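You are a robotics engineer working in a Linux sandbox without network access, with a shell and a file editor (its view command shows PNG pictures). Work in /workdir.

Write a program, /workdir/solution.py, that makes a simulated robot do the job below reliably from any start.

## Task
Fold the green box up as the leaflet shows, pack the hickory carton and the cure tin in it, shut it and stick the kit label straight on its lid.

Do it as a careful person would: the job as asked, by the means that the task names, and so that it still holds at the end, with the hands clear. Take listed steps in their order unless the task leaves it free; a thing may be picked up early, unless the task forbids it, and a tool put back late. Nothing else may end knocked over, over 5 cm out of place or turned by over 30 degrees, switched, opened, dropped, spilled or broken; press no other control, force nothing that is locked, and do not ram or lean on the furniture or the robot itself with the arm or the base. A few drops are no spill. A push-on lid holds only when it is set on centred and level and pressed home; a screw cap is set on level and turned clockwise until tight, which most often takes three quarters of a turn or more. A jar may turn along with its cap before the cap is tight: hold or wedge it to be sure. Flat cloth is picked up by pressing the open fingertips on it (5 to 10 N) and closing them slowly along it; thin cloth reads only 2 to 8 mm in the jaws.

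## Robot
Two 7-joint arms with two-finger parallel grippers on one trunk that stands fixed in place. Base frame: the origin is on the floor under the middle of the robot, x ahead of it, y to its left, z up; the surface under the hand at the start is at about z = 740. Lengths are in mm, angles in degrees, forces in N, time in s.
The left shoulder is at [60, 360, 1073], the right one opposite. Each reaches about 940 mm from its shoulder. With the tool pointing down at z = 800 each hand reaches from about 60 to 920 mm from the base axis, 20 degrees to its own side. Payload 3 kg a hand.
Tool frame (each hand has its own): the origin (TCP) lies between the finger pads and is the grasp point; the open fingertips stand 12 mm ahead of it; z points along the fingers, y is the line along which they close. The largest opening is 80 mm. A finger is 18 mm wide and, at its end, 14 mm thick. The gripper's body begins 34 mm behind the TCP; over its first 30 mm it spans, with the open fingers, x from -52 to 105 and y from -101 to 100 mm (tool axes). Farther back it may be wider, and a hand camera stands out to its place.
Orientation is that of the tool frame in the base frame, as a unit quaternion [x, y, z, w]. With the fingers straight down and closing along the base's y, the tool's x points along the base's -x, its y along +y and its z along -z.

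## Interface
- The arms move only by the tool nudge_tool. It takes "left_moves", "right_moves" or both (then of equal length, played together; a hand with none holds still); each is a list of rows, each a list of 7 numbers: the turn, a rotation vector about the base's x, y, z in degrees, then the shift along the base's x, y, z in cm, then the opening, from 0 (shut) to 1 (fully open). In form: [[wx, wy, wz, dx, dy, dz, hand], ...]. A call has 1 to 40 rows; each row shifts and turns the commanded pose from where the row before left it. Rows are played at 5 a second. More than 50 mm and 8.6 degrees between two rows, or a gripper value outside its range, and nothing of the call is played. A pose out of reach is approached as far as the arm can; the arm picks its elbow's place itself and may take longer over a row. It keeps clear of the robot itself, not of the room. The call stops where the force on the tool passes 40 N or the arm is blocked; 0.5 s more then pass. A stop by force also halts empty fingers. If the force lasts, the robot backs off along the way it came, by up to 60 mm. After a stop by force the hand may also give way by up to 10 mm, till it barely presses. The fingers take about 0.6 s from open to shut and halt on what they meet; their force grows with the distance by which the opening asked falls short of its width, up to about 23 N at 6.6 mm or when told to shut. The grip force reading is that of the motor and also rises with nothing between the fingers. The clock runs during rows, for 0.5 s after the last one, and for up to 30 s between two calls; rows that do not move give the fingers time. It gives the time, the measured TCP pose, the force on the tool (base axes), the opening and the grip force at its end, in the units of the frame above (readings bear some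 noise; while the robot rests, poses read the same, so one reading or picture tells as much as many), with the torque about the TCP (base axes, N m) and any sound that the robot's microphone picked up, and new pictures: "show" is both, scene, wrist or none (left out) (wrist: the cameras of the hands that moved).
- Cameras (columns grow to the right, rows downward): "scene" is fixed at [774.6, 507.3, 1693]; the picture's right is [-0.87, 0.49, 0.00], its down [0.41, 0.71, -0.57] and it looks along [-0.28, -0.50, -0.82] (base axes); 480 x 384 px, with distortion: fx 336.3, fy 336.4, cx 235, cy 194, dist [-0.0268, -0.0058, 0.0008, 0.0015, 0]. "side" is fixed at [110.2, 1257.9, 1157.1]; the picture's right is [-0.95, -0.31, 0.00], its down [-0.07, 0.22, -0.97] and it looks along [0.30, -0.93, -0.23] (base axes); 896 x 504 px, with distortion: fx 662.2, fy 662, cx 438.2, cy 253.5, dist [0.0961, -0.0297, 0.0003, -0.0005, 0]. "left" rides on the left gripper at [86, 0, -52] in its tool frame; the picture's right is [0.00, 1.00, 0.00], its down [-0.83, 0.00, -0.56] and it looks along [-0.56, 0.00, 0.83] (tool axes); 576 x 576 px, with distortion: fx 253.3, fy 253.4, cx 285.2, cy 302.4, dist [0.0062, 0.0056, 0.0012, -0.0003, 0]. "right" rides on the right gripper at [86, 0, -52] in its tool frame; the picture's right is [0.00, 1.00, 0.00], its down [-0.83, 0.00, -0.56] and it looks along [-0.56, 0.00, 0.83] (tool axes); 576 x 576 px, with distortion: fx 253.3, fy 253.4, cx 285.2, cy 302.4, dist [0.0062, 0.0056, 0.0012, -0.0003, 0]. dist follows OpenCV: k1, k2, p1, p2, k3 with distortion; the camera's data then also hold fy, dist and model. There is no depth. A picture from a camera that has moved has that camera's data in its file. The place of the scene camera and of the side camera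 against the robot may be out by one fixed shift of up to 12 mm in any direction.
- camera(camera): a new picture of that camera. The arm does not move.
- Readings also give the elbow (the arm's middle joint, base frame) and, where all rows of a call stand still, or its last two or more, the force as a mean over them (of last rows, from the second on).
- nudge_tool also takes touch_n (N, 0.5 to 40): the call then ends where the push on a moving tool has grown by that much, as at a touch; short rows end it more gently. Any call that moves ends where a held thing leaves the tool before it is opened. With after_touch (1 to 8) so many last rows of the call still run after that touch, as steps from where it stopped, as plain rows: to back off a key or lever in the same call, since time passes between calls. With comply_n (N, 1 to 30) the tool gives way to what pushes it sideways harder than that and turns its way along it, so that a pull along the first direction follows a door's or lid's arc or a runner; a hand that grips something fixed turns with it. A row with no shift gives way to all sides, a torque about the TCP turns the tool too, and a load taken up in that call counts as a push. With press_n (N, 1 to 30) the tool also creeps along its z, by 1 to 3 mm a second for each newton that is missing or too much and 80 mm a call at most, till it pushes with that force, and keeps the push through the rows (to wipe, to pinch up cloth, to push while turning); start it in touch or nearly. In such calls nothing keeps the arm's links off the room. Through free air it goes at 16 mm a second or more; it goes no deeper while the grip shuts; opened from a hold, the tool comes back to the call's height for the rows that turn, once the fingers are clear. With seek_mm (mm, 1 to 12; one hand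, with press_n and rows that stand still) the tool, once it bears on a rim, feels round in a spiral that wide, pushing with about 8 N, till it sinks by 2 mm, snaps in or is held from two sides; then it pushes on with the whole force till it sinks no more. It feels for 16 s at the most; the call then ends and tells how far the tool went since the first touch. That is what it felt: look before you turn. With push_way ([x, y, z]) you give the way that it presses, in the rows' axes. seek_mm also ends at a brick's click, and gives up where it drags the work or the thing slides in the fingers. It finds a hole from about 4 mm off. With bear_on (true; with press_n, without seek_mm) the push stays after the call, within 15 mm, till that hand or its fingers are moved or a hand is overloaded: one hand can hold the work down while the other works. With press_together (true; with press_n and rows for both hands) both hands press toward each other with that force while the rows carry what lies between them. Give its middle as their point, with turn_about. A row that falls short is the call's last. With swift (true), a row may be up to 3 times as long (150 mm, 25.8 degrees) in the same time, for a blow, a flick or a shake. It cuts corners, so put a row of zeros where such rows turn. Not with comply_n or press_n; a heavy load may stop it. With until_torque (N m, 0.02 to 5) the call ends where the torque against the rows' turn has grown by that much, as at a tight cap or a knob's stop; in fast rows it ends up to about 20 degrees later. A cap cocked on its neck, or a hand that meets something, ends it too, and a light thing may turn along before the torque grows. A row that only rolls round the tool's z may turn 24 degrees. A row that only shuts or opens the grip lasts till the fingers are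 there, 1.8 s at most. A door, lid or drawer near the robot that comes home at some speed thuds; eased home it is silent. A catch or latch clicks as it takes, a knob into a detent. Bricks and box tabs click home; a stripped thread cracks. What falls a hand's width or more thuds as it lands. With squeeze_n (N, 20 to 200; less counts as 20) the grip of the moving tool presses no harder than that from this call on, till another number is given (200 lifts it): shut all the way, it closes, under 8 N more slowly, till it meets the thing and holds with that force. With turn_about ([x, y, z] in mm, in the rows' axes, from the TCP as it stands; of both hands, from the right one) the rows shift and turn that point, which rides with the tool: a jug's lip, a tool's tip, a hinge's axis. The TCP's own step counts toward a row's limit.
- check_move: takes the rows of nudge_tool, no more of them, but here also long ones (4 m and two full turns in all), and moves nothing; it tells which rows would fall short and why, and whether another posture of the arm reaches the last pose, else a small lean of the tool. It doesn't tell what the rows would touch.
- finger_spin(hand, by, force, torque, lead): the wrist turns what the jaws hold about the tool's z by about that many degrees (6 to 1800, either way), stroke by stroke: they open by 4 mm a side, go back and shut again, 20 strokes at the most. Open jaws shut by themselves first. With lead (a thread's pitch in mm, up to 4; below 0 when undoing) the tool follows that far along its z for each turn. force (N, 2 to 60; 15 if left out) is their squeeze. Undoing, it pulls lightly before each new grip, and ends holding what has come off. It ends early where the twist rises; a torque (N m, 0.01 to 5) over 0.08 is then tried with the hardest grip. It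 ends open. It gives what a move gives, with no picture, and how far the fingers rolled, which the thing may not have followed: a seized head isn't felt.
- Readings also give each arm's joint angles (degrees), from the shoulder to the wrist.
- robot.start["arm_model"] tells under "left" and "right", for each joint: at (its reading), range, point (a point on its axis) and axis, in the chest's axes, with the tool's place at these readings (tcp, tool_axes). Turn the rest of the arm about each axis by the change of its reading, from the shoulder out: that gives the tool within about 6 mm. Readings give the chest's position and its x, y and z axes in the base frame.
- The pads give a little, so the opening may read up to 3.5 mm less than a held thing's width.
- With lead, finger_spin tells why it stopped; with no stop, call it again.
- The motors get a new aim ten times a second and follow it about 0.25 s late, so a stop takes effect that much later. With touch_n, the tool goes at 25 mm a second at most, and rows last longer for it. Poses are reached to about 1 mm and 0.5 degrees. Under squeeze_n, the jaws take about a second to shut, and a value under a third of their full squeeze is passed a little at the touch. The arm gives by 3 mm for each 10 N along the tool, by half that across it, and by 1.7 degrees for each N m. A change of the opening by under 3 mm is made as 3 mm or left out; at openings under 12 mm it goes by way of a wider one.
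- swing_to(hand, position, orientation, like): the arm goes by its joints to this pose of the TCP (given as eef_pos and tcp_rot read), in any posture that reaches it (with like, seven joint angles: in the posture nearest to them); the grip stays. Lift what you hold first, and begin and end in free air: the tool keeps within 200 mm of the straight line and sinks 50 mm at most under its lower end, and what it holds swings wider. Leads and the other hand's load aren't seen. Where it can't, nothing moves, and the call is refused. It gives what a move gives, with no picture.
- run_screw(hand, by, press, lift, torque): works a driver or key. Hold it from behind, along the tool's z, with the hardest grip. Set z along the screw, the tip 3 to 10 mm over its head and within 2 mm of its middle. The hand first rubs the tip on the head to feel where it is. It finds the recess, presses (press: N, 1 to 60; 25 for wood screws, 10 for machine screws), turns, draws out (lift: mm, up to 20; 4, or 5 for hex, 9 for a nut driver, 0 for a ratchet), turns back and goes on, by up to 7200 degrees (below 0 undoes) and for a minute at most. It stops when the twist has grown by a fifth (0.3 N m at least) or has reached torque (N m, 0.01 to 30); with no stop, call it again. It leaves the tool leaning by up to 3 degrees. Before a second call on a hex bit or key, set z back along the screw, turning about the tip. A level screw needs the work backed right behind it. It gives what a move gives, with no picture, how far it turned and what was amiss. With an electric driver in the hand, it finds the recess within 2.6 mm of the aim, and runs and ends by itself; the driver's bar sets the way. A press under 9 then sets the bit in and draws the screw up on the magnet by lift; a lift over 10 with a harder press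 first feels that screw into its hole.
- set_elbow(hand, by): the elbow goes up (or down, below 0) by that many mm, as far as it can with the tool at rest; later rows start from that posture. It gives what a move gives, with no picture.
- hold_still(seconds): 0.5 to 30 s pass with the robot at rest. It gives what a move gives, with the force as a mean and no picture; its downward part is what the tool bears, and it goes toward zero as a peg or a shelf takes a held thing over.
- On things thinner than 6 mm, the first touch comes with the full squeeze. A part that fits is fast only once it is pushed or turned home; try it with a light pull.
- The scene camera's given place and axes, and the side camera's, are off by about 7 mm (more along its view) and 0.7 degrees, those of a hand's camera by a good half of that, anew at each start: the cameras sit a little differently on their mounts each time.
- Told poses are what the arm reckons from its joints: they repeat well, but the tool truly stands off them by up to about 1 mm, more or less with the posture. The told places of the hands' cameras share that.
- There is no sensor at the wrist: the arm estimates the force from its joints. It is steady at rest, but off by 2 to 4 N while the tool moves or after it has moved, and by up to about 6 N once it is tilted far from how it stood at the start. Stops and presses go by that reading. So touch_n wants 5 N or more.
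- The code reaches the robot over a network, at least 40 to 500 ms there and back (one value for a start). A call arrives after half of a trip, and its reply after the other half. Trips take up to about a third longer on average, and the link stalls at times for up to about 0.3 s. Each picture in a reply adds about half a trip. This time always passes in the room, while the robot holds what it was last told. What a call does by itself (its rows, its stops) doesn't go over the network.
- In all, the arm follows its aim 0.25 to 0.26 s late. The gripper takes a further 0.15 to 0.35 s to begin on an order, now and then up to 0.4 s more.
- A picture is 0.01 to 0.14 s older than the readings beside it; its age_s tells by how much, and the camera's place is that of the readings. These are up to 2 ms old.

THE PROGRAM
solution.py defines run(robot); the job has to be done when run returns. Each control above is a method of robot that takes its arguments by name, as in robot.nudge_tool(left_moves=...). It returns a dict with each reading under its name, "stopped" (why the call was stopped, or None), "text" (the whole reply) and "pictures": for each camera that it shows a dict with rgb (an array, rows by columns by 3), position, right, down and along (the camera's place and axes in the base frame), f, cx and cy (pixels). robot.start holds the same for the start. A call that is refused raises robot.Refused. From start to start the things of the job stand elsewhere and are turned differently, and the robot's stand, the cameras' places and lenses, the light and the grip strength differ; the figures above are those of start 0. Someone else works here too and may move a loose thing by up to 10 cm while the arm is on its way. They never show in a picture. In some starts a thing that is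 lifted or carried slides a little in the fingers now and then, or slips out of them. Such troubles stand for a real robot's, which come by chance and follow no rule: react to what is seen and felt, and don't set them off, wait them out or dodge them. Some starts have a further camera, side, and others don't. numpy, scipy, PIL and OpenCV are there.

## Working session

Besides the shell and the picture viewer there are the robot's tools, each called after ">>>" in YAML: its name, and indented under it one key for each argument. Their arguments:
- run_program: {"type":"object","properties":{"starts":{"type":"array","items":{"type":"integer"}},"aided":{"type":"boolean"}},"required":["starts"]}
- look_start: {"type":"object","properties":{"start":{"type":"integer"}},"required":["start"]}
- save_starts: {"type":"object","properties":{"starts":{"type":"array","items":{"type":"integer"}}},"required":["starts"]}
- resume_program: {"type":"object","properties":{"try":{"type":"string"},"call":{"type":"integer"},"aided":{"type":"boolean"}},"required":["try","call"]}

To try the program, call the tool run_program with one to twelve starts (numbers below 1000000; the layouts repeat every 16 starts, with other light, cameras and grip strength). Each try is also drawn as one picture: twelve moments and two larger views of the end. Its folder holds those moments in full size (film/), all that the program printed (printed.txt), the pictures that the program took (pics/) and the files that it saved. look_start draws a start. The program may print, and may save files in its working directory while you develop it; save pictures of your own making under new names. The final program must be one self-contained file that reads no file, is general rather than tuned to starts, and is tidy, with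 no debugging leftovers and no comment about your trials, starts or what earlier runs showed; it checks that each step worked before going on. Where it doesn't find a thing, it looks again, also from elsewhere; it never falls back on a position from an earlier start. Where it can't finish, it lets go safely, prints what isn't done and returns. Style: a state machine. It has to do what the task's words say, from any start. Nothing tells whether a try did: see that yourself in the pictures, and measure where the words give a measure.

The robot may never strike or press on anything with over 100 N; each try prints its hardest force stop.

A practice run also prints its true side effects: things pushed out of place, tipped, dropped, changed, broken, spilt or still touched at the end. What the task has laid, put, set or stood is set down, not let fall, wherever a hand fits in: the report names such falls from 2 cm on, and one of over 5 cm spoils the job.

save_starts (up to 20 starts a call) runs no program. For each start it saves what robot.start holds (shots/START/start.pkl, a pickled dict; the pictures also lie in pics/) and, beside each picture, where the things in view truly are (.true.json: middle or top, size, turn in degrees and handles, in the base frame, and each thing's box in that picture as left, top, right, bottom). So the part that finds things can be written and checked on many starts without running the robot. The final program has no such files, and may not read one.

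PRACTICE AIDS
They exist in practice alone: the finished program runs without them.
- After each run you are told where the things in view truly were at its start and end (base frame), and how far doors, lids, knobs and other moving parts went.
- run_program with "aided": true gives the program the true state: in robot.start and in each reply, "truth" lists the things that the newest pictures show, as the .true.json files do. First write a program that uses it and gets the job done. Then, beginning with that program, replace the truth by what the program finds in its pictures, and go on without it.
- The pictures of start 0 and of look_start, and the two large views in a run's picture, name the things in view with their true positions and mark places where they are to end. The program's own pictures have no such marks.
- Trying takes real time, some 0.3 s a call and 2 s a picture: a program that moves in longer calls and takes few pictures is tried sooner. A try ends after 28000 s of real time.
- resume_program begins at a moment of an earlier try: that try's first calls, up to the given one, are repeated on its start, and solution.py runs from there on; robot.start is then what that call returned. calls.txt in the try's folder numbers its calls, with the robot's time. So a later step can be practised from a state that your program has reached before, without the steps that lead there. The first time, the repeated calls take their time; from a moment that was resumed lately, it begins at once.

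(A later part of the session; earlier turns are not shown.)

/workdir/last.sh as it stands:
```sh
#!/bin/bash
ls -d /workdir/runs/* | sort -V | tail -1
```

```bash
cd /workdir && cat lg.sh sm.sh mk.sh; cat dev/dbg.py; ./sm.sh 127 | cut -c1-260
```

```text
#!/bin/bash
# lg.sh [dir-or-start] [from to]: without a range, only the main lines
R=$(/workdir/last.sh); if [ -n "$1" ] && [ "$1" != . ]; then R=$(ls -d /workdir/runs/*start$1 /workdir/runs/*start$1_* /workdir/runs/$1* 2>/dev/null | sort -V | tail -1); fi; echo $R
if [ -n "$2" ]; then awk -v a=$2 -v b=$3 '/^  #/{n=substr($1,2)+0} n>=a && n<=b' $R/log.txt | sed -E 's/ \(the readings are from after.*measured one//' | cut -c1-${W:-210}
else grep -E '^[^ ]|^  [^#]|STOP|\|\|' $R/log.txt | grep -vE '^ITEM.*err\[-?[0-2]\.. -?[0-2]\.. -?[0-2]\..\]' | sed -E 's/ \(the readings are from after.*measured one//; s/ cpu[0-9.]+//' | awk '/^STATE/{printf "%s%s ", $2, $3; next} {print}' | cut -c1-${W:-210}; fi
grep -v "^$" $R/printed.txt | grep -vE "^(STATE|LOOK|  #|END|TROUBLE|RESULT|FINISHED|ITEM)" | tail -5
#!/bin/bash
# sm.sh run-number: short summary of each start
for R in /workdir/runs/$1_start*; do echo "== $(basename $R)"
grep -E '^(STATE|TROUBLE|RESULT|FINISHED|Not done|Traceback|letting)|STOP|out of reach|Error' $R/log.txt | grep -v 'held thing left the tool.*##' | sed -E 's/ \(the readings are from after.*measured one//; s/; the commanded pose is now the measured one//; s/ J\[[^]]*\]\[[^]]*\]//; s/, approached as far as the arm can//' | awk '/^STATE/{if($2==p){n++}else{if(p)printf "%s%s%s ", p, s, (n>1?"x" n:""); p=$2; s=$3; n=1}; next} {if(p)printf "%s%s%s", p, s, (n>1?"x" n:""); p=""; print ""; printf "%s ", substr($0,1,'${W:-230}')} END{print ""}'
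done
#!/bin/bash
# mk.sh [CHEAT=1] [STOP_AT=name] [FIRST=name] [MAX_TROUBLE=n] [BLOB=path] [X=extra.py]
cd /workdir; CHEAT=0; STOP_AT=; FIRST=; MAX_TROUBLE=99; BLOB=/dev/null; X=/dev/null
for a in "$@"; do eval "$a"; done
{ cat src/*.py; echo; echo "CHEAT=$CHEAT; STOP_AT='$STOP_AT'; FIRST='$FIRST'; MAX_TROUBLE=$MAX_TROUBLE; BLOB='$(cat $BLOB)'"; cat $X dev/dbg.py; } > solution.py
python3 -m py_compile solution.py && python3 dev/undef.py && echo built


# ================================================================ DEBUG LAYER
import os as _os, pickle as _pk, sys as _sys, time as _time, base64 as _b64, zlib as _zl, traceback as _tb
np.set_printoptions(precision=1, suppress=True, linewidth=250, formatter={'float': lambda x: '%.0f' % x})
_log = open('log.txt', 'w')
def print(*a):
    _log.write(' '.join(str(x) for x in a)+'\n'); _log.flush()
_NAMES = {'front': 'front wall', 'back': 'back wall', 'lid': 'lid', 'tuck': 'tuck flap', 'outer': 'outer wall', 'rim': 'wall top', 'inner': 'inner wall', 'front ear': 'front ear', 'back ear': 'back ear', 'wing': 'lid wing'}
_SH = {'front': 'F', 'back': 'B', 'lid': 'lid', 'tuck': 'tk', 'outer': 'O', 'rim': 'T', 'inner': 'I', 'front ear': 'fe', 'back ear': 'be', 'wing': 'w'}
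def _tn(c): return 'green box '+(_NAMES[c] if isinstance(c, str) else HAND[c[1]]+' '+_NAMES[c[0]])
def _sh(c): return _SH[c] if isinstance(c, str) else HAND[c[1]][0].upper()+_SH[c[0]]
class _D: n = 0; job = None; truth = {}; fresh = {}; looks = 0; reading = None
def _where():
    f = _sys._getframe(2); out = []
    while f and f.f_code.co_name != 'run':
        if f.f_code.co_name not in ('both', 'one', 'sided', 'press', 'ease_in', 'call', '<lambda>', '<dictcomp>') and not f.f_code.co_name.startswith('_'): out.append('%s:%d' % (f.f_code.co_name, f.f_lineno))
        f = f.f_back
    return out[0] if out else ''
class _Spy:
    def __init__(s, robot): s.r = robot; s.start = robot.start; s.Refused = robot.Refused
    def __getattr__(s, name):
        def call(**kw):
            try: r = getattr(s.r, name)(**kw)
            except s.Refused as e: print('REFUSED', name, str(e)[:150]); raise
            _D.n += 1
            if name != 'nudge_tool':
                print('  #%d %s %s' % (_D.n, name, r['text'][:150].replace('\n', ' / ') if name == 'check_move' else (np.array(kw['like']), np.array(r[kw['hand']+'_joint angles'])) if name == 'swing_to' else '')); return r
            _D.fresh = {t['name']: t for t in r.get('truth') or []}; _D.truth.update(_D.fresh); a = _D.job.arms; old = a.reading; a.reading = _D.reading = r
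            t = '  #%d %s t=%.0f' % (_D.n, _where(), r['time_s'])
            for side in SIDES:
                if HAND[side]+'_moves' in kw: t += ' | %s%s F%s g%.1f' % (HAND[side][0], np.array2string(a.at(side).tip, formatter={'float': lambda x: '%.1f' % x}), a.force(side), a.gap(side))
                elif np.linalg.norm(a.force(side)) > 7: t += ' | (%s F%s)' % (HAND[side][0], a.force(side))
            a.reading = old
            if r['stopped']: t += ' TOUCH' if 'as much as was asked' in r['stopped'] else ' STOP: '+str(r['stopped'])[:200]
            extra = [l for l in r['text'].split('\n') if not l.startswith(('left_', 'right_', 'time_s', 'chest', 'left joints', 'right joints', 'stops so far')) and l.strip() and l != r['stopped']]
            if 'out of reach' in r['text'] or 'blocked' in r['text'] or any(r[h+'_joint angles'][5] < 18 or r[h+'_joint angles'][3] > 160 or abs(r[h+'_joint angles'][2]) > 75 for h in ('left', 'right') if h+'_moves' in kw): t += ' J%s%s' % (np.array(r['left_joint angles']), np.array(r['right_joint angles']))
            if extra: t += ' || '+' / '.join(extra)[:250]
            b = _D.fresh.get('green box')
            if b:
                t += ' ## '+' '.join('%s=%.0f' % (_sh(c), _D.fresh[_tn(c)]['now']) for c in SLOT if _tn(c) in _D.fresh and 1.5 < abs(_D.fresh[_tn(c)]['now']) and not (abs(_D.fresh[_tn(c)]['now']-90) < 1.5 and c[0] in ('outer', 'rim', 'inner', 'front ear', 'back ear')))
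                t += ' box%s y%.0f' % (local(a.frame, vec(*b['centre']))[:2], wrap(b['yaw']-a.frame[2])) + (' tilt%d' % b['tilt'] if b['tilt'] else '')
            l = _D.fresh.get('kit label')
            if l and _where().startswith(('peel', 'lay', 'press_on', 'face_l')): t += ' label%s y%.1f t%d' % (np.array2string(local(a.frame, vec(*l['centre']))-Z*740, formatter={'float': lambda x: '%.1f' % x}), wrap(l['yaw']-a.frame[2]), l['tilt'])
            print(t); return r
        return call
def _pack_reading(r):
    r = {k: v for k, v in r.items() if k != 'arm_model'}
    r['pictures'] = {k: dict(p, rgb=cv2.imencode('.png', np.asarray(p['rgb']))[1]) for k, p in r['pictures'].items()}
    return r
_follow = follow_box
def follow_box(box, views, worked=(), **kw):
    prior = box.state.copy(); seen = box.last_seen.copy(); t0 = _time.process_time(); q = _follow(box, views, worked, **kw); T = _D.fresh; _D.looks += 1
    _pk.dump(dict(reading=_pack_reading(_D.reading), prior=prior, last_seen=seen, worked=list(worked), mounts=_D.job.mounts, result=box.state.copy(), firm=box.firm, truth=dict(_D.truth), kw=kw), open('look%03d.pkl' % _D.n, 'wb'))
    t = 'LOOK #%d q=%.2f %s cpu%.1f' % (_D.n, q, box.pose, _time.process_time()-t0)
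    if 'green box' in T: t += ' err[%.1f %.1f %.1f]' % (*(box.pose[:2]-T['green box']['centre'][:2]), wrap(box.pose[2]-T['green box']['yaw']))
    for c in SLOT:
        tr = T.get(_tn(c), {}).get('now')
        if (abs(box[c]) > 3 or abs(tr or 0) > 3) and not (abs(box[c]-90) < 4 and abs((tr or 90)-90) < 4 and not isinstance(c, str)): t += ' %s=%.0f' % (_sh(c), box[c])+('(%.0f)' % tr if tr is not None and abs(tr-box[c]) > 3 else '')
    print(t)
    if CHEAT and 'green box' in T:
        for c in SLOT:
            if _tn(c) in T and abs(T[_tn(c)]['now']-box[c]) > 6: box[c] = T[_tn(c)]['now']
        if np.linalg.norm(box.pose[:2]-T['green box']['centre'][:2]) > 4: box.state[:3] = (*T['green box']['centre'][:2], T['green box']['yaw'])
        return 1
    return q
_find_item = find_item
def find_item(item, views, *a, **k):
    lie = _find_item(item, views, *a, **k); T = _D.truth.get(item.name)
    if len(a) > 1 or not lie: _pk.dump(dict(reading=_pack_reading(_D.reading), mounts=_D.job.mounts, args=a, item=item.name), open('item%03d.pkl' % _D.n, 'wb'))
    print('ITEM', item.name, lie and (lie.pose, lie.size[2]), T and lie and 'err[%.1f %.1f %.1f]' % (*(lie.pose[:2]-T['centre'][:2]), wrap(lie.pose[2]-T['yaw'], 180))); return lie
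def _save_job(job, name):
    d = {k: v for k, v in job.__dict__.items() if k not in ('arms', 'views', 'visits', 'taken_from')}
    d['box'] = job.box and job.box.state; d['firm'] = job.box and job.box.firm; d['label'] = job.label and job.label.state; d['room'] = job.room and np.clip(job.room.distance, -60, 120).round().astype(np.int8)
    d['lies'] = {i.name: l and tuple(l) for i, l in job.lies.items()}; d['packed'] = [i.name for i in job.packed]; d['asked'] = job.arms.asked_gap; d['state'] = name; d['n'] = _D.n
    open('state%03d.bin' % _D.n, 'wb').write(_b64.b64encode(_zl.compress(_pk.dumps(d))))
def _load_job(job, blob):
    d = _pk.loads(_zl.decompress(_b64.b64decode(blob))); N = {i.name: i for i in ITEMS}
    job.arms.asked_gap = d.pop('asked'); name = d.pop('state'); _D.n = d.pop('n'); job.__dict__.update(d); job.fresh = False
    job.box = Box(d['box']); job.box.firm = job.__dict__.pop('firm', set()); job.label = Label(d['label'][:3], d['label'][3]); job.room = Room.__new__(Room); job.room.distance = d['room'].astype(float)
    job.lies = {N[k]: Lie(*l) for k, l in d['lies'].items()}; job.packed = {N[k] for k in d['packed']}
    return getattr(job, FIRST or name)
class _End(BaseException): pass
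def _wrap_state(name):
    f = getattr(Job, name)
    def g(self):
        _save_job(self, name)
        if name == STOP_AT: raise _End
        print('STATE %s #%d t=%.0f' % (name, _D.n, self.arms.reading['time_s']))
        try: return f(self)
        except Trouble as e:
            print('TROUBLE', name, e); _D.troubles = getattr(_D, 'troubles', 0)+1
            if _D.troubles > MAX_TROUBLE: raise _End
            raise
    g.__name__ = name; g.__doc__ = f.__doc__; setattr(Job, name, g)
for _n, _f in list(vars(Job).items()):
    if callable(_f) and (_f.__doc__ or 'A')[0].islower() and not _n.startswith('_'): _wrap_state(_n)
def run(robot):
    job = _D.job = Job(_Spy(robot))
    try: job.run(_load_job(job, BLOB) if BLOB else None)
    except _End: print('END')
    except Exception: print(_tb.format_exc())
    T = _D.truth
    if 'green box' in T and 'kit label' in T:
        p = vec(*T['green box']['centre'][:2], T['green box']['yaw']); print('RESULT', *['%s%s y%.0f t%d;' % (n, local(p, vec(*T[n]['centre']))-Z*740, wrap(T[n]['yaw']-p[2], 180 if n != 'kit label' else 360), T[n]['tilt']) for n in ('kit label', 'cure tin', 'hickory carton') if n in T], *['%s=%.0f' % (_sh(c), T[_tn(c)]['now']) for c in SLOT if _tn(c) in T and abs(T[_tn(c)]['now']-90) > 4], T['kit label'].get('foot_top_z'))
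    print('FINISHED #%d t=%.0f' % (_D.n, job.arms.reading['time_s']))
_held = Job.held_label
def _h(self, side):
    p = _held(self, side); print('HELD', np.array2string(p, formatter={'float': lambda x: '%.1f' % x}))
    _pk.dump(dict(reading=_pack_reading(_D.reading), mounts=self.mounts, frame=self.arms.frame, side=side), open('held%03d.pkl' % _D.n, 'wb')); return p
Job.held_label = _h
_fit = fit_edges
def fit_edges(shape, *a, **k):
    q = _fit(shape, *a, **k)
    if isinstance(shape, Label): print('FIT', _sys._getframe(1).f_code.co_name, '%.2f' % q, np.array2string(shape.state, formatter={'float': lambda x: '%.1f' % x}))
    return q
== 127_start176
survey#0 clear_table#4x3 place_blank#26
  #33 place_blank:1730 t=73 | l[513.6 262.5 1.2] F[1 -2 0] g0.0 | r[319.8 -92.1 1.9] F[-1 -1 3] g9.8 STOP: stopped in row 4 (right hand): the force on the tool passed its limit at 40 N ##  box[417 84] y-97 place_blank#35 raise_front#37
TROUBLE raise_front the front wall does not come up raise_front#60x2 raise_back#84x2 fold_ears#107x3 raise_sides#140x3 roll_right#172x2 roll_left#191x2 pack#213x3 fold_wings#241x4 fold_tuck#278x2 shut#297x2 stick_label#315
  #318 snap:1595 t=766 | l[-11.9 26.6 213.7] F[3 -0 -1] g80.1 || left hand out of reach: row 9 (row 9: the arm is stretched; short by 8.0 mm and 1.0 degrees) ## RT=82 RI=97 Rw=90 box[-299 287] y-10 
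TROUBLE stick_label out of reach 
stick_label: out of reach 
  #319 let_go:1585 t=769 | l[408.9 -356.8 230.2] F[1 -2 -0] g80.1 || left hand out of reach: row 5 (row 5: the arm is stretched; short by 17.0 mm and 0.0 degrees) ## RT=82 RI=97 Rw=90 box[501 19] y-71 
letting go: out of reach stick_label#319
  #323 snap:1595 t=782 | l[-10.5 25.7 214.1] F[3 -0 -1] g80.1 || left hand out of reach: row 9 (row 9: the arm is stretched; short by 7.0 mm and 0.0 degrees) ## RT=82 RI=97 Rw=90 box[-299 287] y-10 
TROUBLE stick_label out of reach 
stick_label: out of reach 
  #324 let_go:1585 t=784 | l[410.2 -357.8 229.2] F[1 -1 1] g80.1 || left hand out of reach: row 5 (row 5: the arm is stretched; short by 17.0 mm and 0.0 degrees) ## RT=82 RI=97 Rw=90 box[501 19] y-71 
letting go: out of reach stick_label#324
  #328 snap:1595 t=797 | l[-10.3 25.9 213.9] F[3 0 -0] g80.1 || left hand out of reach: row 9 (row 9: the arm is stretched; short by 7.0 mm and 0.0 degrees) ## RT=82 RI=97 Rw=90 box[-299 287] y-10 
TROUBLE stick_label out of reach 
stick_label: out of reach 
  #329 let_go:1585 t=799 | l[409.4 -358.0 229.9] F[1 -1 -0] g80.1 || left hand out of reach: row 5 (row 5: the arm is stretched; short by 17.0 mm and 0.0 degrees) ## RT=82 RI=97 Rw=90 box[501 19] y-71 
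letting go: out of reach stick_label#329
  #334 snap:1595 t=816 | l[-11.2 26.6 215.0] F[3 -1 1] g80.1 || left hand out of reach: row 9 (row 9: the arm is stretched; short by 8.0 mm and 1.0 degrees) ## RT=82 RI=97 Rw=90 box[-299 287] y-10 
TROUBLE stick_label out of reach 
stick_label: out of reach 
  #335 let_go:1585 t=817 | l[409.2 -358.3 231.5] F[0 -1 -1] g80.1 || left hand out of reach: row 5 (row 5: the arm is stretched; short by 17.0 mm and 0.0 degrees) ## RT=82 RI=97 Rw=90 box[501 19] y-71 
letting go: out of reach stick_label#335
  #340 snap:1595 t=833 | l[-10.0 26.5 214.1] F[1 -1 0] g80.1 || left hand out of reach: row 9 (row 9: the arm is stretched; short by 7.0 mm and 0.0 degrees) ## RT=82 RI=97 Rw=90 box[-299 287] y-10 
TROUBLE stick_label out of reach 
stick_label: out of reach 
  #341 let_go:1585 t=835 | l[409.7 -358.3 229.7] F[0 -2 0] g80.1 || left hand out of reach: row 5 (row 5: the arm is stretched; short by 17.0 mm and 0.0 degrees) ## RT=82 RI=97 Rw=90 box[501 19] y-71 
letting go: out of reach stick_label#341
  #345 snap:1595 t=850 | l[-10.6 27.1 212.8] F[2 0 -1] g80.1 || left hand out of reach: row 9 (row 9: the arm is stretched; short by 7.0 mm and 0.0 degrees) ## RT=82 RI=97 Rw=90 box[-299 287] y-10 
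TROUBLE stick_label out of reach 
stick_label: out of reach 
  #346 let_go:1585 t=852 | l[410.2 -357.5 238.0] F[0 -2 -0] g80.1 || left hand out of reach: row 5 (row 5: the arm is stretched; short by 9.0 mm and 0.0 degrees) ## RT=82 RI=97 Rw=90 box[501 19] y-71 
letting go: out of reach stick_label#346
  #351 snap:1595 t=868 | l[-10.1 25.5 212.4] F[2 -0 -1] g80.1 || left hand out of reach: row 9 (row 9: the arm is stretched; short by 6.0 mm and 0.0 degrees) ## RT=82 RI=97 Rw=90 box[-299 287] y-10 
TROUBLE stick_label out of reach 
stick_label: out of reach 
  #352 let_go:1585 t=870 | l[409.4 -358.6 219.4] F[0 -1 -1] g80.1 || left hand out of reach: row 4 (row 4: the arm is stretched; short by 9.0 mm and 0.0 degrees) ## RT=82 RI=97 Rw=90 box[501 19] y-71 
< truncated lines 172-258 >
...F=75 B=85 lid=17 RO=92 RT=42 RI=53 Rfe=101 Rbe=108 box[1 -0] y0 
TROUBLE roll_right stopped in row 5 (right hand): the force on the tool passed its limit at 49 N 
  #242 let_go:1585 t=606 | r[440.5 123.2 240.6] F[-2 -3 -4] g78.7 || right hand out of reach: row 13 (row 13: the arm would meet the other arm; short by 3.0 mm and 0.0 degrees) ## B=86 lid=14 Lfe=81 Lbe=82 RT=50 RI=44 Rfe=83 box[4 
letting go: out of reach 
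  #244 let_go:1585 t=611 | r[440.8 124.3 243.5] F[0 1 -0] g78.7 || right hand out of reach: row 4 (row 4: the arm would meet the other arm; short by 15.0 mm and 0.0 degrees) ## F=71 B=68 lid=10 RO=51 RT=50 RI=44 Rfe=83 box[461 213 
letting go: out of reach roll_right#244
  #254 seat_side_wall:1345 t=639 | r[87.3 -26.3 69.9] F[1 0 2] g42.2 STOP: stopped in row 9 (right hand): the force on the tool passed its limit at 46 N ## F=74 B=84 lid=17 RT=48 RI=42 Rfe=101 Rbe=96 box[1 -2] y-0 
  #256 seat_side_wall:1345 t=642 | r[86.6 -24.6 68.3] F[1 1 5] g42.0 STOP: stopped in row 5 (right hand): the force on the tool passed its limit at 44 N ## F=74 B=86 lid=15 RT=42 RI=54 Rfe=99 Rbe=97 box[-0 -1] y-0 
TROUBLE roll_right stopped in row 5 (right hand): the force on the tool passed its limit at 44 N 
  #257 let_go:1585 t=648 | r[438.8 123.9 242.2] F[-2 -4 -3] g77.9 || right hand out of reach: row 14 (row 14: the arm would meet the other arm; short by 18.0 mm and 1.0 degrees) ## B=86 lid=14 Lfe=81 Lbe=82 RT=50 RI=44 Rfe=83 box[ 
letting go: out of reach 
  #258 let_go:1585 t=650 | l[496.6 248.8 239.7] F[-3 -2 -2] g38.8 STOP: stopped in row 6 (right hand): the force on the tool passed its limit at 40 N ## B=69 lid=10 Lbe=82 RO=51 RT=50 RI=44 Rfe=83 box[459 215] y-87 
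  #260 let_go:1585 t=654 | r[438.8 126.0 252.9] F[1 0 -2] g77.9 || right hand out of reach: row 4 (row 4: the arm would meet the other arm; short by 10.0 mm and 0.0 degrees) ## F=71 B=68 lid=10 RO=51 RT=50 RI=44 Rfe=83 box[459 215 
letting go: out of reach roll_right#260
  #270 seat_side_wall:1345 t=681 | r[94.3 -27.5 71.2] F[1 -1 2] g42.2 STOP: stopped in row 7 (right hand): the force on the tool passed its limit at 40 N ## F=74 B=86 lid=15 RO=86 RT=56 RI=35 Rfe=101 box[2 -2] y0 
  #272 seat_side_wall:1345 t=684 | r[87.6 -26.5 70.2] F[-1 1 4] g42.0 STOP: stopped in row 5 (right hand): the force on the tool passed its limit at 46 N ## F=74 B=84 lid=16 RT=51 RI=38 Rfe=107 Rbe=92 box[1 -2] y-1 
TROUBLE roll_right stopped in row 5 (right hand): the force on the tool passed its limit at 46 N 
  #273 let_go:1585 t=689 | r[437.8 119.4 251.9] F[0 1 -2] g78.0 || right hand out of reach: row 14 (row 14: the arm would meet the other arm; short by 11.0 mm and 1.0 degrees) ## B=84 lid=16 Lfe=81 Lbe=82 RT=54 RI=40 Rfe=83 box[45 
letting go: out of reach 
  #275 let_go:1585 t=695 | r[438.5 114.7 300.5] F[-2 1 1] g78.0 || right hand out of reach: row 8 (row 8: the arm would meet the other arm; short by 1.0 mm and 3.0 degrees) ## B=68 lid=10 Lbe=82 RO=51 RT=54 RI=40 Rfe=83 box[456 21 
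Not done: could not roll the right wall over its ears, so the steps after it were left out too. 
RESULT kit label[481 -154 75] y-26 t0; cure tin[-310 -48 10] y87 t0; hickory carton[-217 221 10] y-3 t0; F=71 B=68 lid=10 tk=1 LO=35 LT=1 LI=1 Lfe=81 Lbe=82 Lw=0 RO=51 RT=54 RI=40 Rfe=83 Rw=-0 [814.0, 816.0] 
FINISHED #275 t=695 
== 127_start179
survey#0 clear_table#4x3 place_blank#26x2 raise_front#36
  #55 fold_front_wall:1218 t=130 | r[53.5 -69.6 52.4] F[3 -1 -2] g0.0 STOP: stopped in row 11 (left hand): the force on the tool passed its limit at 40 N ## F=65 box[-1 29] y3 raise_front#66 raise_back#68
  #90 fold_back_wall:1256 t=203 | l[35.0 -38.0 197.3] F[0 1 1] g0.0 | (r F[3 -6 21]) || left hand out of reach: row 17 (row 17: the arm would meet the other arm; short by 10.0 mm and 0.0 degrees) ## F=78 B=111 lid=12 tk=2 box[2 -4 
TROUBLE raise_back out of reach 
raise_back: out of reach raise_back#92x2 fold_ears#104x3 raise_sides#137x3 roll_right#169
  #187 seat_side_wall:1353 t=457 | r[104.3 -28.1 25.9] F[2 -0 -1] g10.8 STOP: stopped in row 3 (right hand): the force on the tool passed its limit at 40 N ## F=83 B=84 lid=17 RT=56 RI=121 box[1 -5] y0 roll_right#194
  #204 seat_side_wall:1345 t=498 | r[87.9 -25.7 70.4] F[2 2 5] g41.8 STOP: stopped in row 8 (right hand): the force on the tool passed its limit at 46 N ## F=78 B=87 lid=13 RT=36 RI=64 box[-0 -1] y-0 
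  #206 seat_side_wall:1345 t=501 | r[86.1 -24.9 68.4] F[3 0 5] g42.0 STOP: stopped in row 5 (right hand): the force on the tool passed its limit at 42 N ## F=78 B=88 lid=13 RT=36 RI=64 Rfe=92 box[-0 -0] y-0 
TROUBLE roll_right stopped in row 5 (right hand): the force on the tool passed its limit at 42 N 
  #207 let_go:1585 t=506 | r[440.9 138.0 241.9] F[-4 -7 -3] g77.9 || right hand out of reach: row 14 (row 14: the arm would meet the other arm; short by 18.0 mm and 1.0 degrees) ## B=88 lid=12 Lbe=83 RO=52 RT=36 RI=67 Rfe=81 box[4 
letting go: out of reach 
  #209 let_go:1585 t=511 | r[441.5 138.9 247.0] F[-1 -2 -2] g77.9 || right hand out of reach: row 4 (row 4: the arm would meet the other arm; short by 12.0 mm and 0.0 degrees) ## F=78 B=66 lid=7 RO=52 RT=36 RI=67 Rfe=81 box[461 23 
letting go: out of reach roll_right#209
  #225 play:1343 t=551 | r[105.2 -28.3 25.6] F[0 -1 2] g19.4 STOP: stopped in row 2 (right hand): the force on the tool passed its limit at 40 N ## F=83 B=88 lid=13 RT=58 RI=114 box[1 0] y0 roll_right#235
  #245 seat_side_wall:1345 t=598 | r[87.3 -27.8 68.1] F[0 -1 -3] g41.8 STOP: stopped in row 9 (right hand): the force on the tool passed its limit at 45 N ## F=78 B=88 lid=12 RT=37 RI=65 Rfe=92 box[-2 -0] y-0 roll_right#267
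  #278 seat_side_wall:1345 t=669 | r[87.6 -27.2 70.5] F[2 -2 0] g42.1 STOP: stopped in row 9 (right hand): the force on the tool passed its limit at 44 N ## F=78 B=88 lid=12 tk=2 RO=88 RT=39 RI=73 box[-2 -2] y-0 
  #280 seat_side_wall:1345 t=672 | r[86.1 -26.2 68.5] F[2 -0 1] g42.2 STOP: stopped in row 5 (right hand): the force on the tool passed its limit at 45 N ## F=78 B=87 lid=12 tk=2 RT=39 RI=73 box[-3 -1] y-0 
TROUBLE roll_right stopped in row 5 (right hand): the force on the tool passed its limit at 45 N 
  #281 let_go:1585 t=677 | r[444.1 137.0 246.1] F[-4 -5 -4] g78.2 || right hand out of reach: row 14 (row 14: the arm would meet the other arm; short by 16.0 mm and 1.0 degrees) ## B=87 lid=11 tk=2 Lbe=82 RO=54 RT=38 RI=70 Rfe=81  
letting go: out of reach 
  #282 let_go:1585 t=679 | l[506.7 261.8 230.4] F[4 4 -2] g38.9 || left hand out of reach: row 4 (row 4: the arm would meet the other arm; short by 13.0 mm and 0.0 degrees) ## B=86 lid=8 tk=2 Lfe=80 Lbe=82 RT=38 RI=70 Rfe=81 box[4 
letting go: out of reach 
  #283 let_go:1585 t=680 | r[443.6 137.7 250.1] F[-4 -6 -3] g78.2 || right hand out of reach: row 4 (row 4: the arm would meet the other arm; short by 14.0 mm and 0.0 degrees) ## B=86 lid=8 tk=2 Lfe=80 Lbe=82 RT=38 RI=70 Rfe=81 bo 
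letting go: out of reach roll_right#283
  #292 seat_side_wall:1345 t=707 | r[86.6 -26.3 70.5] F[1 -0 2] g42.2 STOP: stopped in row 8 (right hand): the force on the tool passed its limit at 44 N ## F=78 B=87 lid=13 RT=39 RI=62 box[-2 0] y-0 
  #294 seat_side_wall:1345 t=710 | r[85.2 -25.1 68.3] F[3 -2 3] g42.4 STOP: stopped in row 5 (right hand): the force on the tool passed its limit at 50 N ## F=78 B=88 lid=12 RT=39 RI=62 box[-3 0] y-0 
TROUBLE roll_right stopped in row 5 (right hand): the force on the tool passed its limit at 50 N 
  #295 let_go:1585 t=715 | r[443.9 143.1 243.1] F[-3 -6 -5] g78.2 || right hand out of reach: row 14 (row 14: the arm would meet the other arm; short by 18.0 mm and 1.0 degrees) ## B=88 lid=11 tk=2 Lbe=84 RO=54 RT=40 RI=66 Rfe=81  
letting go: out of reach 
  #297 let_go:1585 t=720 | r[444.4 144.1 258.9] F[-2 -1 -0] g78.2 || right hand out of reach: row 5 (row 5: the arm would meet the other arm; short by 17.0 mm and 0.0 degrees) ## F=78 B=66 lid=6 RO=54 RT=40 RI=66 Rfe=81 box[462 23 
letting go: out of reach roll_right#297
  #307 seat_side_wall:1345 t=749 | r[87.1 -27.7 68.2] F[3 -1 0] g42.7 STOP: stopped in row 9 (right hand): the force on the tool passed its limit at 46 N ## F=78 B=89 lid=12 RT=39 RI=68 Rfe=93 box[-1 -0] y-0 tilt1 
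Not done: could not roll the right wall over its ears, so the steps after it were left out too. 
RESULT kit label[483 10 75] y-29 t0; cure tin[-313 214 10] y-4 t0; hickory carton[-193 238 10] y87 t0; F=78 lid=6 tk=1 LO=35 LT=1 LI=1 Lfe=80 Lbe=82 Lw=0 RO=53 RT=39 RI=70 Rfe=81 Rw=-0 [814.0, 816.0] 
FINISHED #330 t=797 
== 127_start180
survey#0 clear_table#4x3 place_blank#26x3 raise_front#43x2 raise_back#76x2 fold_ears#102x3 raise_sides#132x3 roll_right#164x2 roll_left#183x2 pack#207x3 fold_wings#235x4 fold_tuck#272x2 shut#291x2 stick_label#309
TROUBLE stick_label the right hand has met something stick_label#314
  #315 snap:1595 t=846 | l[-249.3 20.5 360.1] F[2 -1 1] g80.1 | r[385.5 68.7 305.1] F[-0 1 1] g80.1 || right hand out of reach: row 5 (row 5: joint 2, 7 at its end (1 is at the shoulder); short by 12.0 mm and 8.0 degrees) ## lid=9 
TROUBLE stick_label out of reach 
stick_label: out of reach stick_label#315
  #316 snap:1595 t=848 | l[-249.0 20.5 360.0] F[2 -1 1] g80.1 | r[383.3 67.1 305.2] F[-0 1 1] g80.1 || right hand out of reach: row 1 (row 1: joint 2, 7 at its end (1 is at the shoulder); short by 11.0 mm and 8.0 degrees) ## lid=9 
TROUBLE stick_label out of reach 
stick_label: out of reach stick_label#316
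  #317 snap:1595 t=849 | l[-249.1 20.6 360.0] F[2 -1 1] g80.1 | r[380.8 66.5 306.1] F[-1 0 1] g80.1 || right hand out of reach: row 1 (row 1: joint 2, 7 at its end (1 is at the shoulder); short by 11.0 mm and 8.0 degrees) ## lid=9 
TROUBLE stick_label out of reach 
stick_label: out of reach stick_label#317
  #318 snap:1595 t=851 | l[-249.0 20.5 360.0] F[2 -1 1] g80.1 | r[379.0 65.3 305.9] F[-0 1 1] g80.1 || right hand out of reach: row 1 (row 1: joint 2, 7 at its end (1 is at the shoulder); short by 11.0 mm and 8.0 degrees) ## lid=9 
TROUBLE stick_label out of reach 
stick_label: out of reach stick_label#318
  #319 snap:1595 t=852 | l[-250.0 20.5 360.1] F[2 -1 0] g80.1 | r[377.1 63.9 306.3] F[-1 1 1] g80.1 || right hand out of reach: row 1 (row 1: joint 2, 7 at its end (1 is at the shoulder); short by 11.0 mm and 8.0 degrees) ## lid=9 
TROUBLE stick_label out of reach 
stick_label: out of reach stick_label#319
  #320 snap:1595 t=853 | l[-250.0 20.5 360.1] F[1 -0 0] g80.1 | r[374.7 63.0 307.2] F[-0 0 1] g80.1 || right hand out of reach: row 1 (row 1: joint 2, 7 at its end (1 is at the shoulder); short by 11.0 mm and 8.0 degrees) ## Lw=91 
TROUBLE stick_label out of reach 
stick_label: out of reach 
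Not done: could not stick the label on the lid, so the steps after it were left out too. 
RESULT kit label[412 53 75] y-38 t0; cure tin[-40 3 13] y89 t0; hickory carton[42 3 13] y89 t0; [814.0, 816.0] 
FINISHED #320 t=853 
== 127_start181
survey#0 clear_table#4x2
TROUBLE clear_table stopped in row 16 (left hand): the held thing left the tool clear_table#23x2 place_blank#34x2 raise_front#42x2 raise_back#70x2
  #101 fold_back_wall:1255 t=268 | l[-20.1 310.4 80.0] F[2 -0 1] g0.0 STOP: stopped in row 6 (right hand): the force on the tool passed its limit at 40 N ## lid=4 Rfe=-23 box[1 -4] y1 raise_back#106 fold_ears#107x3 raise_sides#140x3 roll_right#172x2 roll_left#
TROUBLE pack the left hand has met something pack#218x3 fold_wings#246x4 fold_tuck#282x2 shut#301x2 stick_label#319 press_label#344 finish#367
RESULT kit label[21 -1 66] y0 t2; cure tin[-42 4 13] y-89 t0; hickory carton[43 4 13] y-89 t0; [804.0, 808.0] 
FINISHED #368 t=980 
== 127_start182
survey#0 clear_table#4x3 place_blank#26
  #31 place_blank:1730 t=72 | l[488.5 229.3 1.3] F[-2 3 2] g9.4 | r[551.6 -174.8 0.8] F[0 -0 -2] g0.0 STOP: stopped in row 2 (left hand): the force on the tool passed its limit at 40 N ##  box[520 24] y-56 
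  #32 place_blank:1730 t=74 | l[509.0 244.8 1.2] F[-2 2 6] g0.0 | r[537.4 -162.0 1.2] F[2 0 -0] g0.0 STOP: stopped in row 5 (left hand): the force on the tool passed its limit at 40 N ##  box[518 38] y-60 
TROUBLE place_blank stopped in row 5 (left hand): the force on the tool passed its limit at 40 N place_blank#34x2 raise_front#41x2 raise_back#74x2 fold_ears#100x3 raise_sides#130x3 roll_right#162x2 roll_left#181x2 pack#205x3 fold_wings#233x4 fold_tuck#270x2 sh
RESULT kit label[18 1 66] y0 t2; cure tin[-42 1 13] y-88 t0; hickory carton[42 5 13] y-89 t0; [804.0, 808.0] 
FINISHED #351 t=842 
== 127_start183
survey#0 clear_table#4x2 place_blank#15x2 raise_front#23
  #35 prise_front_wall:1194 t=88 | r[6.1 -121.9 45.8] F[2 1 1] g0.0 STOP: stopped in row 3 (left hand): the force on the tool passed its limit at 40 N ## F=15 box[-0 3] y0 raise_front#52 raise_back#54x2 fold_ears#79x3 raise_sides#112x3 roll_right#144x2 roll_le
RESULT kit label[20 1 66] y0 t2; cure tin[-40 2 13] y-89 t0; hickory carton[42 3 13] y88 t0; LT=86 [804.0, 808.0] 
FINISHED #341 t=883 
== 127_start184
survey#0 clear_table#4
TROUBLE clear_table the cure tin is not in the jaws clear_table#11x3 place_blank#33x2 raise_front#41x2 raise_back#75x2 fold_ears#101x3 raise_sides#131x3 roll_right#163x2 roll_left#182x2 pack#206x3 fold_wings#233x4 fold_tuck#271x2 shut#289x2 stick_label#307 pre
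RESULT kit label[20 -0 66] y-1 t2; cure tin[-41 2 13] y-90 t0; hickory carton[42 2 13] y-89 t0; [804.0, 808.0] 
FINISHED #352 t=936 
== 127_start185
survey#0 clear_table#4x3 place_blank#26x2 raise_front#35x2 raise_back#64x2 fold_ears#87x3 raise_sides#117x3 roll_right#149x2 roll_left#168x2 pack#190x3 fold_wings#218x4 fold_tuck#254x2 shut#273x2 stick_label#291 press_label#314 finish#336
RESULT kit label[20 0 66] y-1 t2; cure tin[-40 1 13] y-89 t0; hickory carton[42 4 13] y-90 t0; RT=83 RI=96 [804.0, 808.0] 
FINISHED #337 t=902 
== 127_start188
survey#0 clear_table#4x3 place_blank#26x5 raise_front#55x2 raise_back#87x2 fold_ears#112x3 raise_sides#143x3 roll_right#175x2 roll_left#199
  #215 play:1343 t=525 | l[-104.6 -27.7 21.6] F[-1 -3 -1] g13.2 STOP: stopped in row 2 (left hand): the force on the tool passed its limit at 40 N ## F=90 RT=80 RI=99 box[1 2] y0 
  #218 seat_side_wall:1355 t=529 | l[-104.9 -28.1 21.8] F[-2 -4 -1] g14.0 STOP: stopped in row 3 (left hand): the force on the tool passed its limit at 40 N ## F=90 RT=80 RI=99 box[0 2] y0 roll_left#223 pack#225x3 fold_wings#252x4 fold_tuck#287x2 shut#304x2 st
RESULT kit label[20 0 66] y0 t2; cure tin[-42 1 13] y-89 t0; hickory carton[42 2 13] y-90 t0; RT=80 RI=99 [804.0, 808.0] 
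FINISHED #367 t=858 
== 127_start190
survey#0 clear_table#4x2 place_blank#15x7
Not done: could not slide the blank to where it is folded, so the steps after it were left out too. 
RESULT kit label[374 17 75] y34 t0; cure tin[-329 139 10] y-88 t0; hickory carton[-482 128 10] y-36 t0; F=0 B=-0 lid=-0 tk=0 LO=0 LT=0 LI=0 Lfe=0 Lbe=0 Lw=-0 RO=0 RT=0 RI=0 Rfe=-0 Rbe=0 Rw=0 [814.0, 816.0] 
FINISHED #70 t=188 
```

```bash
cd /workdir && W=210 ./lg.sh 127_start177 150 215
```

```text
/workdir/runs/127_start177
  #150 raise_side_flap:1296 t=385 | r[244.1 -35.2 39.4] F[2 1 3] g80.0 ## F=90 B=52 LO=38 Lfe=86 Lbe=82 Rfe=83 box[-2 2] y1
  #151 raise_side_flap:1298 t=387 | l[-60.2 -54.4 95.7] F[3 3 -1] g2.9 ## F=67 B=52 LO=38 Lfe=81 Lbe=82 Rfe=83 box[-2 8] y1 tilt24
  #152 raise_side_flap:1299 t=388 | r[195.1 -35.2 39.7] F[3 2 2] g80.0 ## F=67 LO=38 Lfe=81 Lbe=82 Rfe=83 Rbe=82 box[-2 8] y1 tilt23
  #153 raise_side_flap:1300 t=390 | l[-60.0 -67.4 42.5] F[1 1 1] g2.9 J[-2 13 18 157 34 10 -108][15 31 24 128 92 20 -53] ## F=90 LO=38 Lfe=85 Lbe=82 RO=8 RT=4 RI=3 Rfe=83 Rbe=82 box[-2 1] y1
  #154 raise_side_flap:1301 t=392 | l[-60.0 -66.9 41.9] F[2 0 11] g2.9 J[-2 13 18 157 33 10 -107][15 31 24 128 92 20 -53] ## F=90 LO=38 Lfe=86 Lbe=82 RO=8 RT=4 RI=3 Rfe=83 Rbe=82 box[-2 1] y1
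  #155 raise_side_flap:1302 t=395 | (l F[2 3 10]) | r[61.9 -5.6 129.8] F[3 1 3] g80.0 ## F=89 LO=38 Lfe=85 Lbe=82 RO=88 RT=6 RI=6 box[-3 3] y1
  #156 raise_side_flap:1303 t=397 | (l F[0 3 10]) | r[195.4 -22.7 169.2] F[1 1 1] g80.0 ## F=89 B=52 LO=38 Lfe=85 Lbe=82 RO=40 Rfe=86 box[-3 3] y1
  #157 unpinch:1128 t=401 | l[-218.3 -102.4 126.4] F[2 0 -0] g44.7 J[-16 -10 4 164 22 30 -122][19 11 21 134 59 25 -14] ## LO=38 Lfe=81 Lbe=82 RO=40 Rfe=83 Rbe=82 box[-3 3] y1
STATE raise_sides #157 t=401
  #158 snap:1595 t=405 | l[-249.1 19.4 360.2] F[1 3 0] g79.8 | r[249.1 19.0 359.8] F[1 -0 2] g80.0 ## Lbe=82 Rbe=82 box[-3 3] y1
LOOK #158 q=0.76 [502 209 -89] cpu0.8 err[-0.8 0.6 -0.2] F=81 B=51 lid=9 LO=38 Lfe=84 Lbe=86(82) RO=41 Rbe=86(82)
STATE roll_right #158 t=405
  #159 hold_by_tuck:1377 t=410 | l[-30.7 188.7 193.8] F[1 4 -0] g63.6 ## B=52 lid=8 LO=38 Lfe=81 Lbe=82 Rbe=82 box[1 1] y0
  #160 pinch:1120 t=412 | l[-30.5 188.9 194.9] F[0 5 2] g2.9 ## B=52 lid=11 tk=11 LO=38 Lfe=81 Lbe=82 Rbe=82 box[4 6] y0 tilt2
  #161 hold_by_tuck:1381 t=415 | l[-30.3 96.9 225.5] F[4 4 0] g2.9 ## B=73 lid=11 tk=2 LO=38 Lfe=81 Lbe=82 Rbe=82 box[3 -3] y0
  #162 hold_by_tuck:1382 t=416 | l[-30.1 98.6 225.1] F[3 4 6] g2.9 ## B=72 lid=12 tk=2 LO=38 Lfe=81 Lbe=82 Rbe=82 box[3 -3] y0
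  #163 curl_side_flap:1329 t=421 | (l F[-1 4 7]) | r[262.6 -27.6 54.7] F[1 2 3] g42.0 J[-5 10 18 121 -3 54 -75][19 23 16 137 23 14 11] ## B=69 lid=16 tk=2 Lbe=82 RO=39 Rfe=83 Rbe=82 box[3 -3] y0
  #164 curl_side_flap:1330 t=423 | (l F[-1 5 7]) | r[142.1 -27.9 107.8] F[3 1 2] g41.8 ## F=79 B=69 lid=16 RT=4 RI=4 box[3 -3] y0
  #165 curl_side_flap:1331 t=425 | (l F[-2 5 7]) | r[103.5 -28.3 90.3] F[2 0 8] g42.0 ## F=79 B=69 lid=16 RO=93 RT=36 RI=14 Rfe=105 Rbe=101 box[2 -3] y0
  #166 roll:1830 t=428 | l[-30.3 37.7 225.2] F[4 3 8] g2.7 ## F=79 B=82 lid=19 RT=40 RI=13 Rfe=96 Rbe=99 box[2 -3] y0
  #167 seat_side_wall:1345 t=431 | r[90.3 -27.5 36.7] F[-0 3 6] g42.2 ## F=80 B=83 lid=18 RT=52 RI=84 Rfe=93 box[2 -3] y0
  #168 play:1343 t=434 | r[104.0 -27.6 32.8] F[1 -0 10] g19.7 ## F=81 B=83 lid=18 RT=51 RI=116 box[2 -3] y0
  #169 play:1343 t=436 | r[106.1 -27.3 30.5] F[5 0 9] g11.1 ## F=82 B=84 lid=18 RT=55 RI=121 box[2 -3] y0
  #170 play:1343 t=439 | (l F[2 2 7]) | r[105.7 -27.1 29.8] F[-1 1 0] g14.3 STOP: stopped in row 9 (right hand): the held thing left the tool; the commanded pose is now the measured one ## F=82 B=84 lid=18 RT=5
  #171 play:1343 t=440 | (l F[-0 2 7]) | r[105.8 -28.1 28.7] F[2 -0 6] g10.9 ## F=83 B=84 lid=18 RT=56 RI=120 box[2 -2] y0
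  #172 seat_side_wall:1353 t=443 | (l F[1 2 8]) | r[106.0 -28.1 24.7] F[7 -2 22] g11.1 ## F=83 B=84 lid=18 RT=62 RI=116 box[2 -2] y0
  #173 play:1343 t=445 | (l F[-1 2 8]) | r[105.5 -28.4 24.7] F[2 -1 11] g14.3 ## F=83 B=84 lid=18 RT=63 RI=113 box[2 -2] y0
  #174 seat_side_wall:1355 t=447 | (l F[-0 2 7]) | r[105.0 -28.3 24.2] F[4 -2 15] g14.3 ## F=84 B=84 lid=18 RT=68 RI=107 box[2 -2] y0
  #175 play:1343 t=449 | (l F[-0 3 8]) | r[105.9 -27.6 24.4] F[-0 2 8] g14.3 ## F=83 B=85 lid=18 RT=65 RI=112 box[1 -0] y0
  #176 play:1343 t=451 | r[106.1 -27.6 25.0] F[2 2 3] g9.4 STOP: stopped in row 4 (right hand): the held thing left the tool; the commanded pose is now the measured one ## F=83 B=84 lid=18 RT=63 RI=117 box[2 -0
  #177 seat_side_wall:1353 t=454 | (l F[1 1 8]) | r[105.5 -26.7 24.0] F[10 -6 23] g9.9 ## F=84 B=84 lid=18 RT=69 RI=110 box[1 -0] y0
  #178 play:1343 t=456 | (l F[-3 2 7]) | r[103.2 -27.7 24.2] F[6 2 11] g14.3 ## F=84 B=84 lid=18 RT=70 RI=104 box[1 -0] y0
  #179 seat_side_wall:1355 t=458 | (l F[-4 2 7]) | r[103.1 -27.6 24.0] F[9 -1 17] g14.5 ## F=84 B=84 lid=18 RT=70 RI=103 box[1 -0] y0
  #180 play:1343 t=460 | (l F[-3 3 7]) | r[105.6 -29.0 24.2] F[1 2 8] g14.7 ## F=83 B=84 lid=18 RT=67 RI=110 box[1 1] y0
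  #181 play:1343 t=462 | (l F[0 3 8]) | r[105.0 -29.4 24.7] F[-1 1 3] g13.7 STOP: stopped in row 4 (right hand): the held thing left the tool; the commanded pose is now the measured one ## F=83 B=85 lid=18 RT=6
  #182 leave_side_wall:1362 t=464 | (l F[3 3 7]) | r[105.0 -29.0 34.4] F[2 0 2] g28.1 ## F=83 B=86 lid=16 RT=55 RI=105 box[3 2] y1
  #183 leave_side_wall:1363 t=466 | (l F[-0 3 6]) | r[221.0 -40.5 170.4] F[-0 2 2] g27.9 ## B=86 lid=16 Lbe=82 RO=50 RT=40 RI=70 Rfe=83 Rbe=84 box[3 2] y1
  #184 unpinch:1128 t=470 | l[-230.7 28.6 305.7] F[2 2 1] g44.5 ## F=80 lid=9 RO=50 RT=39 RI=70 Rfe=83 Rbe=82 box[2 -1] y1
STATE roll_right #184 t=470
  #185 snap:1595 t=474 | l[-249.5 20.4 360.0] F[3 4 1] g79.6 | r[250.7 19.2 360.1] F[3 0 2] g80.0 ## Lbe=82 RT=39 RI=70 box[2 -1] y2
LOOK #185 q=0.69 [500 208 -88] cpu2.1 err[-0.7 1.2 0.3] F=81 B=65 lid=11 LO=38 Lfe=84 Lbe=87(82) RO=48 RT=102(39) RI=3(70)
  #186 hold_by_tuck:1377 t=479 | l[-30.3 133.0 218.7] F[2 3 -1] g63.6 ## B=67 lid=9 LO=37 Lbe=82 RI=70 Rbe=82 box[1 1] y-0
  #187 pinch:1120 t=481 | l[-30.5 133.0 218.7] F[1 3 -1] g2.9 ## B=66 lid=9 LO=37 Lbe=82 RI=70 Rbe=82 box[1 1] y1
  #188 hold_by_tuck:1381 t=482 | l[-30.0 98.6 227.2] F[2 5 0] g2.9 ## B=75 lid=10 tk=2 Lfe=80 Lbe=82 RI=70 Rbe=82 box[0 1] y1
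  #189 hold_by_tuck:1382 t=484 | l[-30.3 98.9 225.9] F[1 5 7] g2.9 ## B=73 lid=12 Lfe=80 Lbe=82 RI=70 Rbe=82 box[1 1] y1
  #190 gather_side_flap:1336 t=488 | (l F[2 4 8]) | r[158.0 -27.6 81.9] F[2 1 3] g42.0 ## F=80 B=72 lid=13 RO=50 RT=39 RI=70 Rfe=83 Rbe=82 box[2 -0] y1
  #191 gather_side_flap:1337 t=491 | (l F[1 2 8]) | r[100.2 -26.5 62.9] F[6 -1 13] g41.8 ## F=80 B=82 tk=4 RT=42 RI=59 Rbe=149 box[2 -0] y1
  #192 roll:1830 t=494 | l[-29.6 39.2 225.9] F[3 3 6] g2.9 | (r F[1 1 10]) ## F=80 B=85 lid=16 RT=42 RI=59 Rfe=95 Rbe=156 box[2 -0] y1
  #193 seat_side_wall:1345 t=497 | r[88.1 -26.0 69.0] F[2 1 6] g42.0 STOP: stopped in row 9 (right hand): the force on the tool passed its limit at 44 N ## F=80 B=85 lid=15 RT=39 RI=64 Rfe=92 box[0 -0] y-0
  #194 seat_side_wall:1345 t=499 | l[-30.6 40.0 226.1] F[1 2 6] g2.7 ## F=80 B=86 lid=15 RT=39 RI=64 Rfe=92 box[0 1] y-0
  #195 seat_side_wall:1345 t=500 | r[86.5 -25.2 67.2] F[4 2 8] g42.4 STOP: stopped in row 5 (right hand): the force on the tool passed its limit at 51 N ## F=80 B=87 lid=14 RT=39 RI=64 Rfe=92 box[-1 1] y-0
TROUBLE roll_right stopped in row 5 (right hand): the force on the tool passed its limit at 51 N
roll_right: stopped in row 5 (right hand): the force on the tool passed its limit at 51 N
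  #196 let_go:1585 t=505 | (l F[3 3 6]) | r[477.3 117.5 243.1] F[-1 -6 -2] g78.3 J[5 -6 9 144 -3 32 -72][31 19 19 106 -6 54 50] || right hand out of reach, approached as far as the arm can: row 14 (row 14: the 
letting go: out of reach
  #197 let_go:1585 t=509 | l[529.1 240.8 298.5] F[2 -0 -1] g38.9 ## F=80 B=66 lid=9 RO=51 RT=40 RI=66 Rfe=83 Rbe=88 box[497 209] y-88
  #198 let_go:1585 t=510 | r[478.1 118.1 244.8] F[1 0 2] g78.3 J[24 -10 -9 133 -3 56 -71][31 19 19 106 -6 55 51] || right hand out of reach, approached as far as the arm can: row 4 (row 4: the arm would meet th
letting go: out of reach
STATE roll_right #198 t=510
  #199 snap:1595 t=515 | l[-250.2 20.4 360.4] F[3 3 0] g80.0 | r[250.4 19.2 359.7] F[0 2 2] g78.3 ## Lbe=82 RT=40 RI=66 box[-1 -3] y2
LOOK #199 q=0.70 [496 210 -87] cpu2.2 err[-0.8 0.9 0.5] F=80 B=65 lid=10 LO=38 Lfe=84 Lbe=87(82) RO=49 RT=99(40) RI=3(66)
  #200 swing_to (array([-21, 10, 8, 125, 0, 50, -111]), array([-6, -11, -13, 125, 17, 74, -115]))
  #201 hold_by_tuck:1377 t=522 | l[-30.1 136.1 217.4] F[2 2 0] g64.0 ## B=66 lid=9 LO=37 Lbe=82 RI=66 Rbe=88 box[1 1] y-1
  #202 pinch:1120 t=524 | l[-30.3 136.1 217.7] F[1 3 0] g2.9 ## B=66 lid=9 tk=2 LO=37 Lbe=82 RI=66 Rbe=88 box[2 1] y0
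  #203 hold_by_tuck:1381 t=526 | l[-29.4 97.9 226.7] F[1 3 0] g2.9 ## B=75 lid=9 Lfe=80 Lbe=82 RI=66 Rbe=88 box[3 1] y0
  #204 hold_by_tuck:1382 t=527 | l[-28.8 98.7 225.9] F[3 4 6] g2.9 ## B=74 lid=11 Lfe=80 Lbe=82 RI=66 Rbe=88 box[3 1] y0
  #205 gather_side_flap:1336 t=532 | (l F[4 5 7]) | r[158.4 -27.8 81.6] F[-0 0 2] g42.2 ## F=80 B=73 lid=12 RO=51 RT=40 RI=66 Rfe=83 Rbe=88 box[3 -0] y0
  #206 gather_side_flap:1337 t=534 | (l F[5 3 6]) | r[100.9 -27.0 62.5] F[6 -1 12] g42.0 ## F=81 B=83 lid=-2 tk=5 RT=44 RI=58 Rbe=151 box[3 -0] y0
  #207 roll:1830 t=537 | l[-29.1 38.6 225.8] F[6 3 6] g2.9 | (r F[1 2 9]) ## F=81 B=86 lid=14 RT=44 RI=58 Rfe=92 Rbe=157 box[2 -0] y0
  #208 seat_side_wall:1345 t=540 | r[88.2 -26.4 69.6] F[2 3 7] g42.2 STOP: stopped in row 9 (right hand): the force on the tool passed its limit at 44 N ## F=80 B=87 lid=13 RO=88 RT=40 RI=64 box[-1 -0] y0
  #209 seat_side_wall:1345 t=542 | l[-32.0 39.3 226.2] F[-0 1 7] g2.7 | (r F[2 3 6]) ## F=80 B=87 lid=14 RO=88 RT=40 RI=64 box[-1 -0] y0
  #210 seat_side_wall:1345 t=543 | r[85.4 -26.0 67.5] F[2 -1 7] g42.4 STOP: stopped in row 6 (right hand): the force on the tool passed its limit at 45 N ## F=80 B=87 lid=13 RT=39 RI=64 box[-2 -0] y0
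TROUBLE roll_right stopped in row 6 (right hand): the force on the tool passed its limit at 45 N
roll_right: stopped in row 6 (right hand): the force on the tool passed its limit at 45 N
  #211 let_go:1585 t=548 | r[473.6 120.3 244.5] F[-0 -6 1] g78.5 J[7 -7 7 145 -2 31 -72][37 18 13 107 -4 54 49] || right hand out of reach, approached as far as the arm can: row 14 (row 14: the arm would meet t
letting go: out of reach
  #212 let_go:1585 t=552 | l[524.1 243.9 298.8] F[1 -2 -1] g38.9 ## F=80 B=66 lid=7 RO=51 RT=40 RI=66 Rfe=83 box[492 212] y-87
  #213 let_go:1585 t=553 | r[473.8 120.9 248.1] F[2 -1 3] g78.5 J[23 -11 -9 134 -3 57 -72][37 18 13 106 -4 55 49] || right hand out of reach, approached as far as the arm can: row 4 (row 4: the arm would meet t
letting go: out of reach
STATE roll_right #213 t=553
  #214 snap:1595 t=558 | l[-249.6 21.1 360.7] F[1 2 0] g80.0 | r[251.0 20.4 360.3] F[1 2 1] g78.5 ## lid=7 Lbe=82 RT=40 RI=66 box[-2 -4] y3
LOOK #214 q=0.71 [492 213 -87] cpu1.9 err[-0.5 1.3 0.3] F=81 B=64 lid=9 LO=38 Lfe=84 Lbe=87(82) RO=49 RT=102(40) RI=-0(66)
  #215 swing_to (array([-21, 10, 8, 126, 0, 50, -110]), array([-6, -12, -13, 126, 17, 73, -115]))
```

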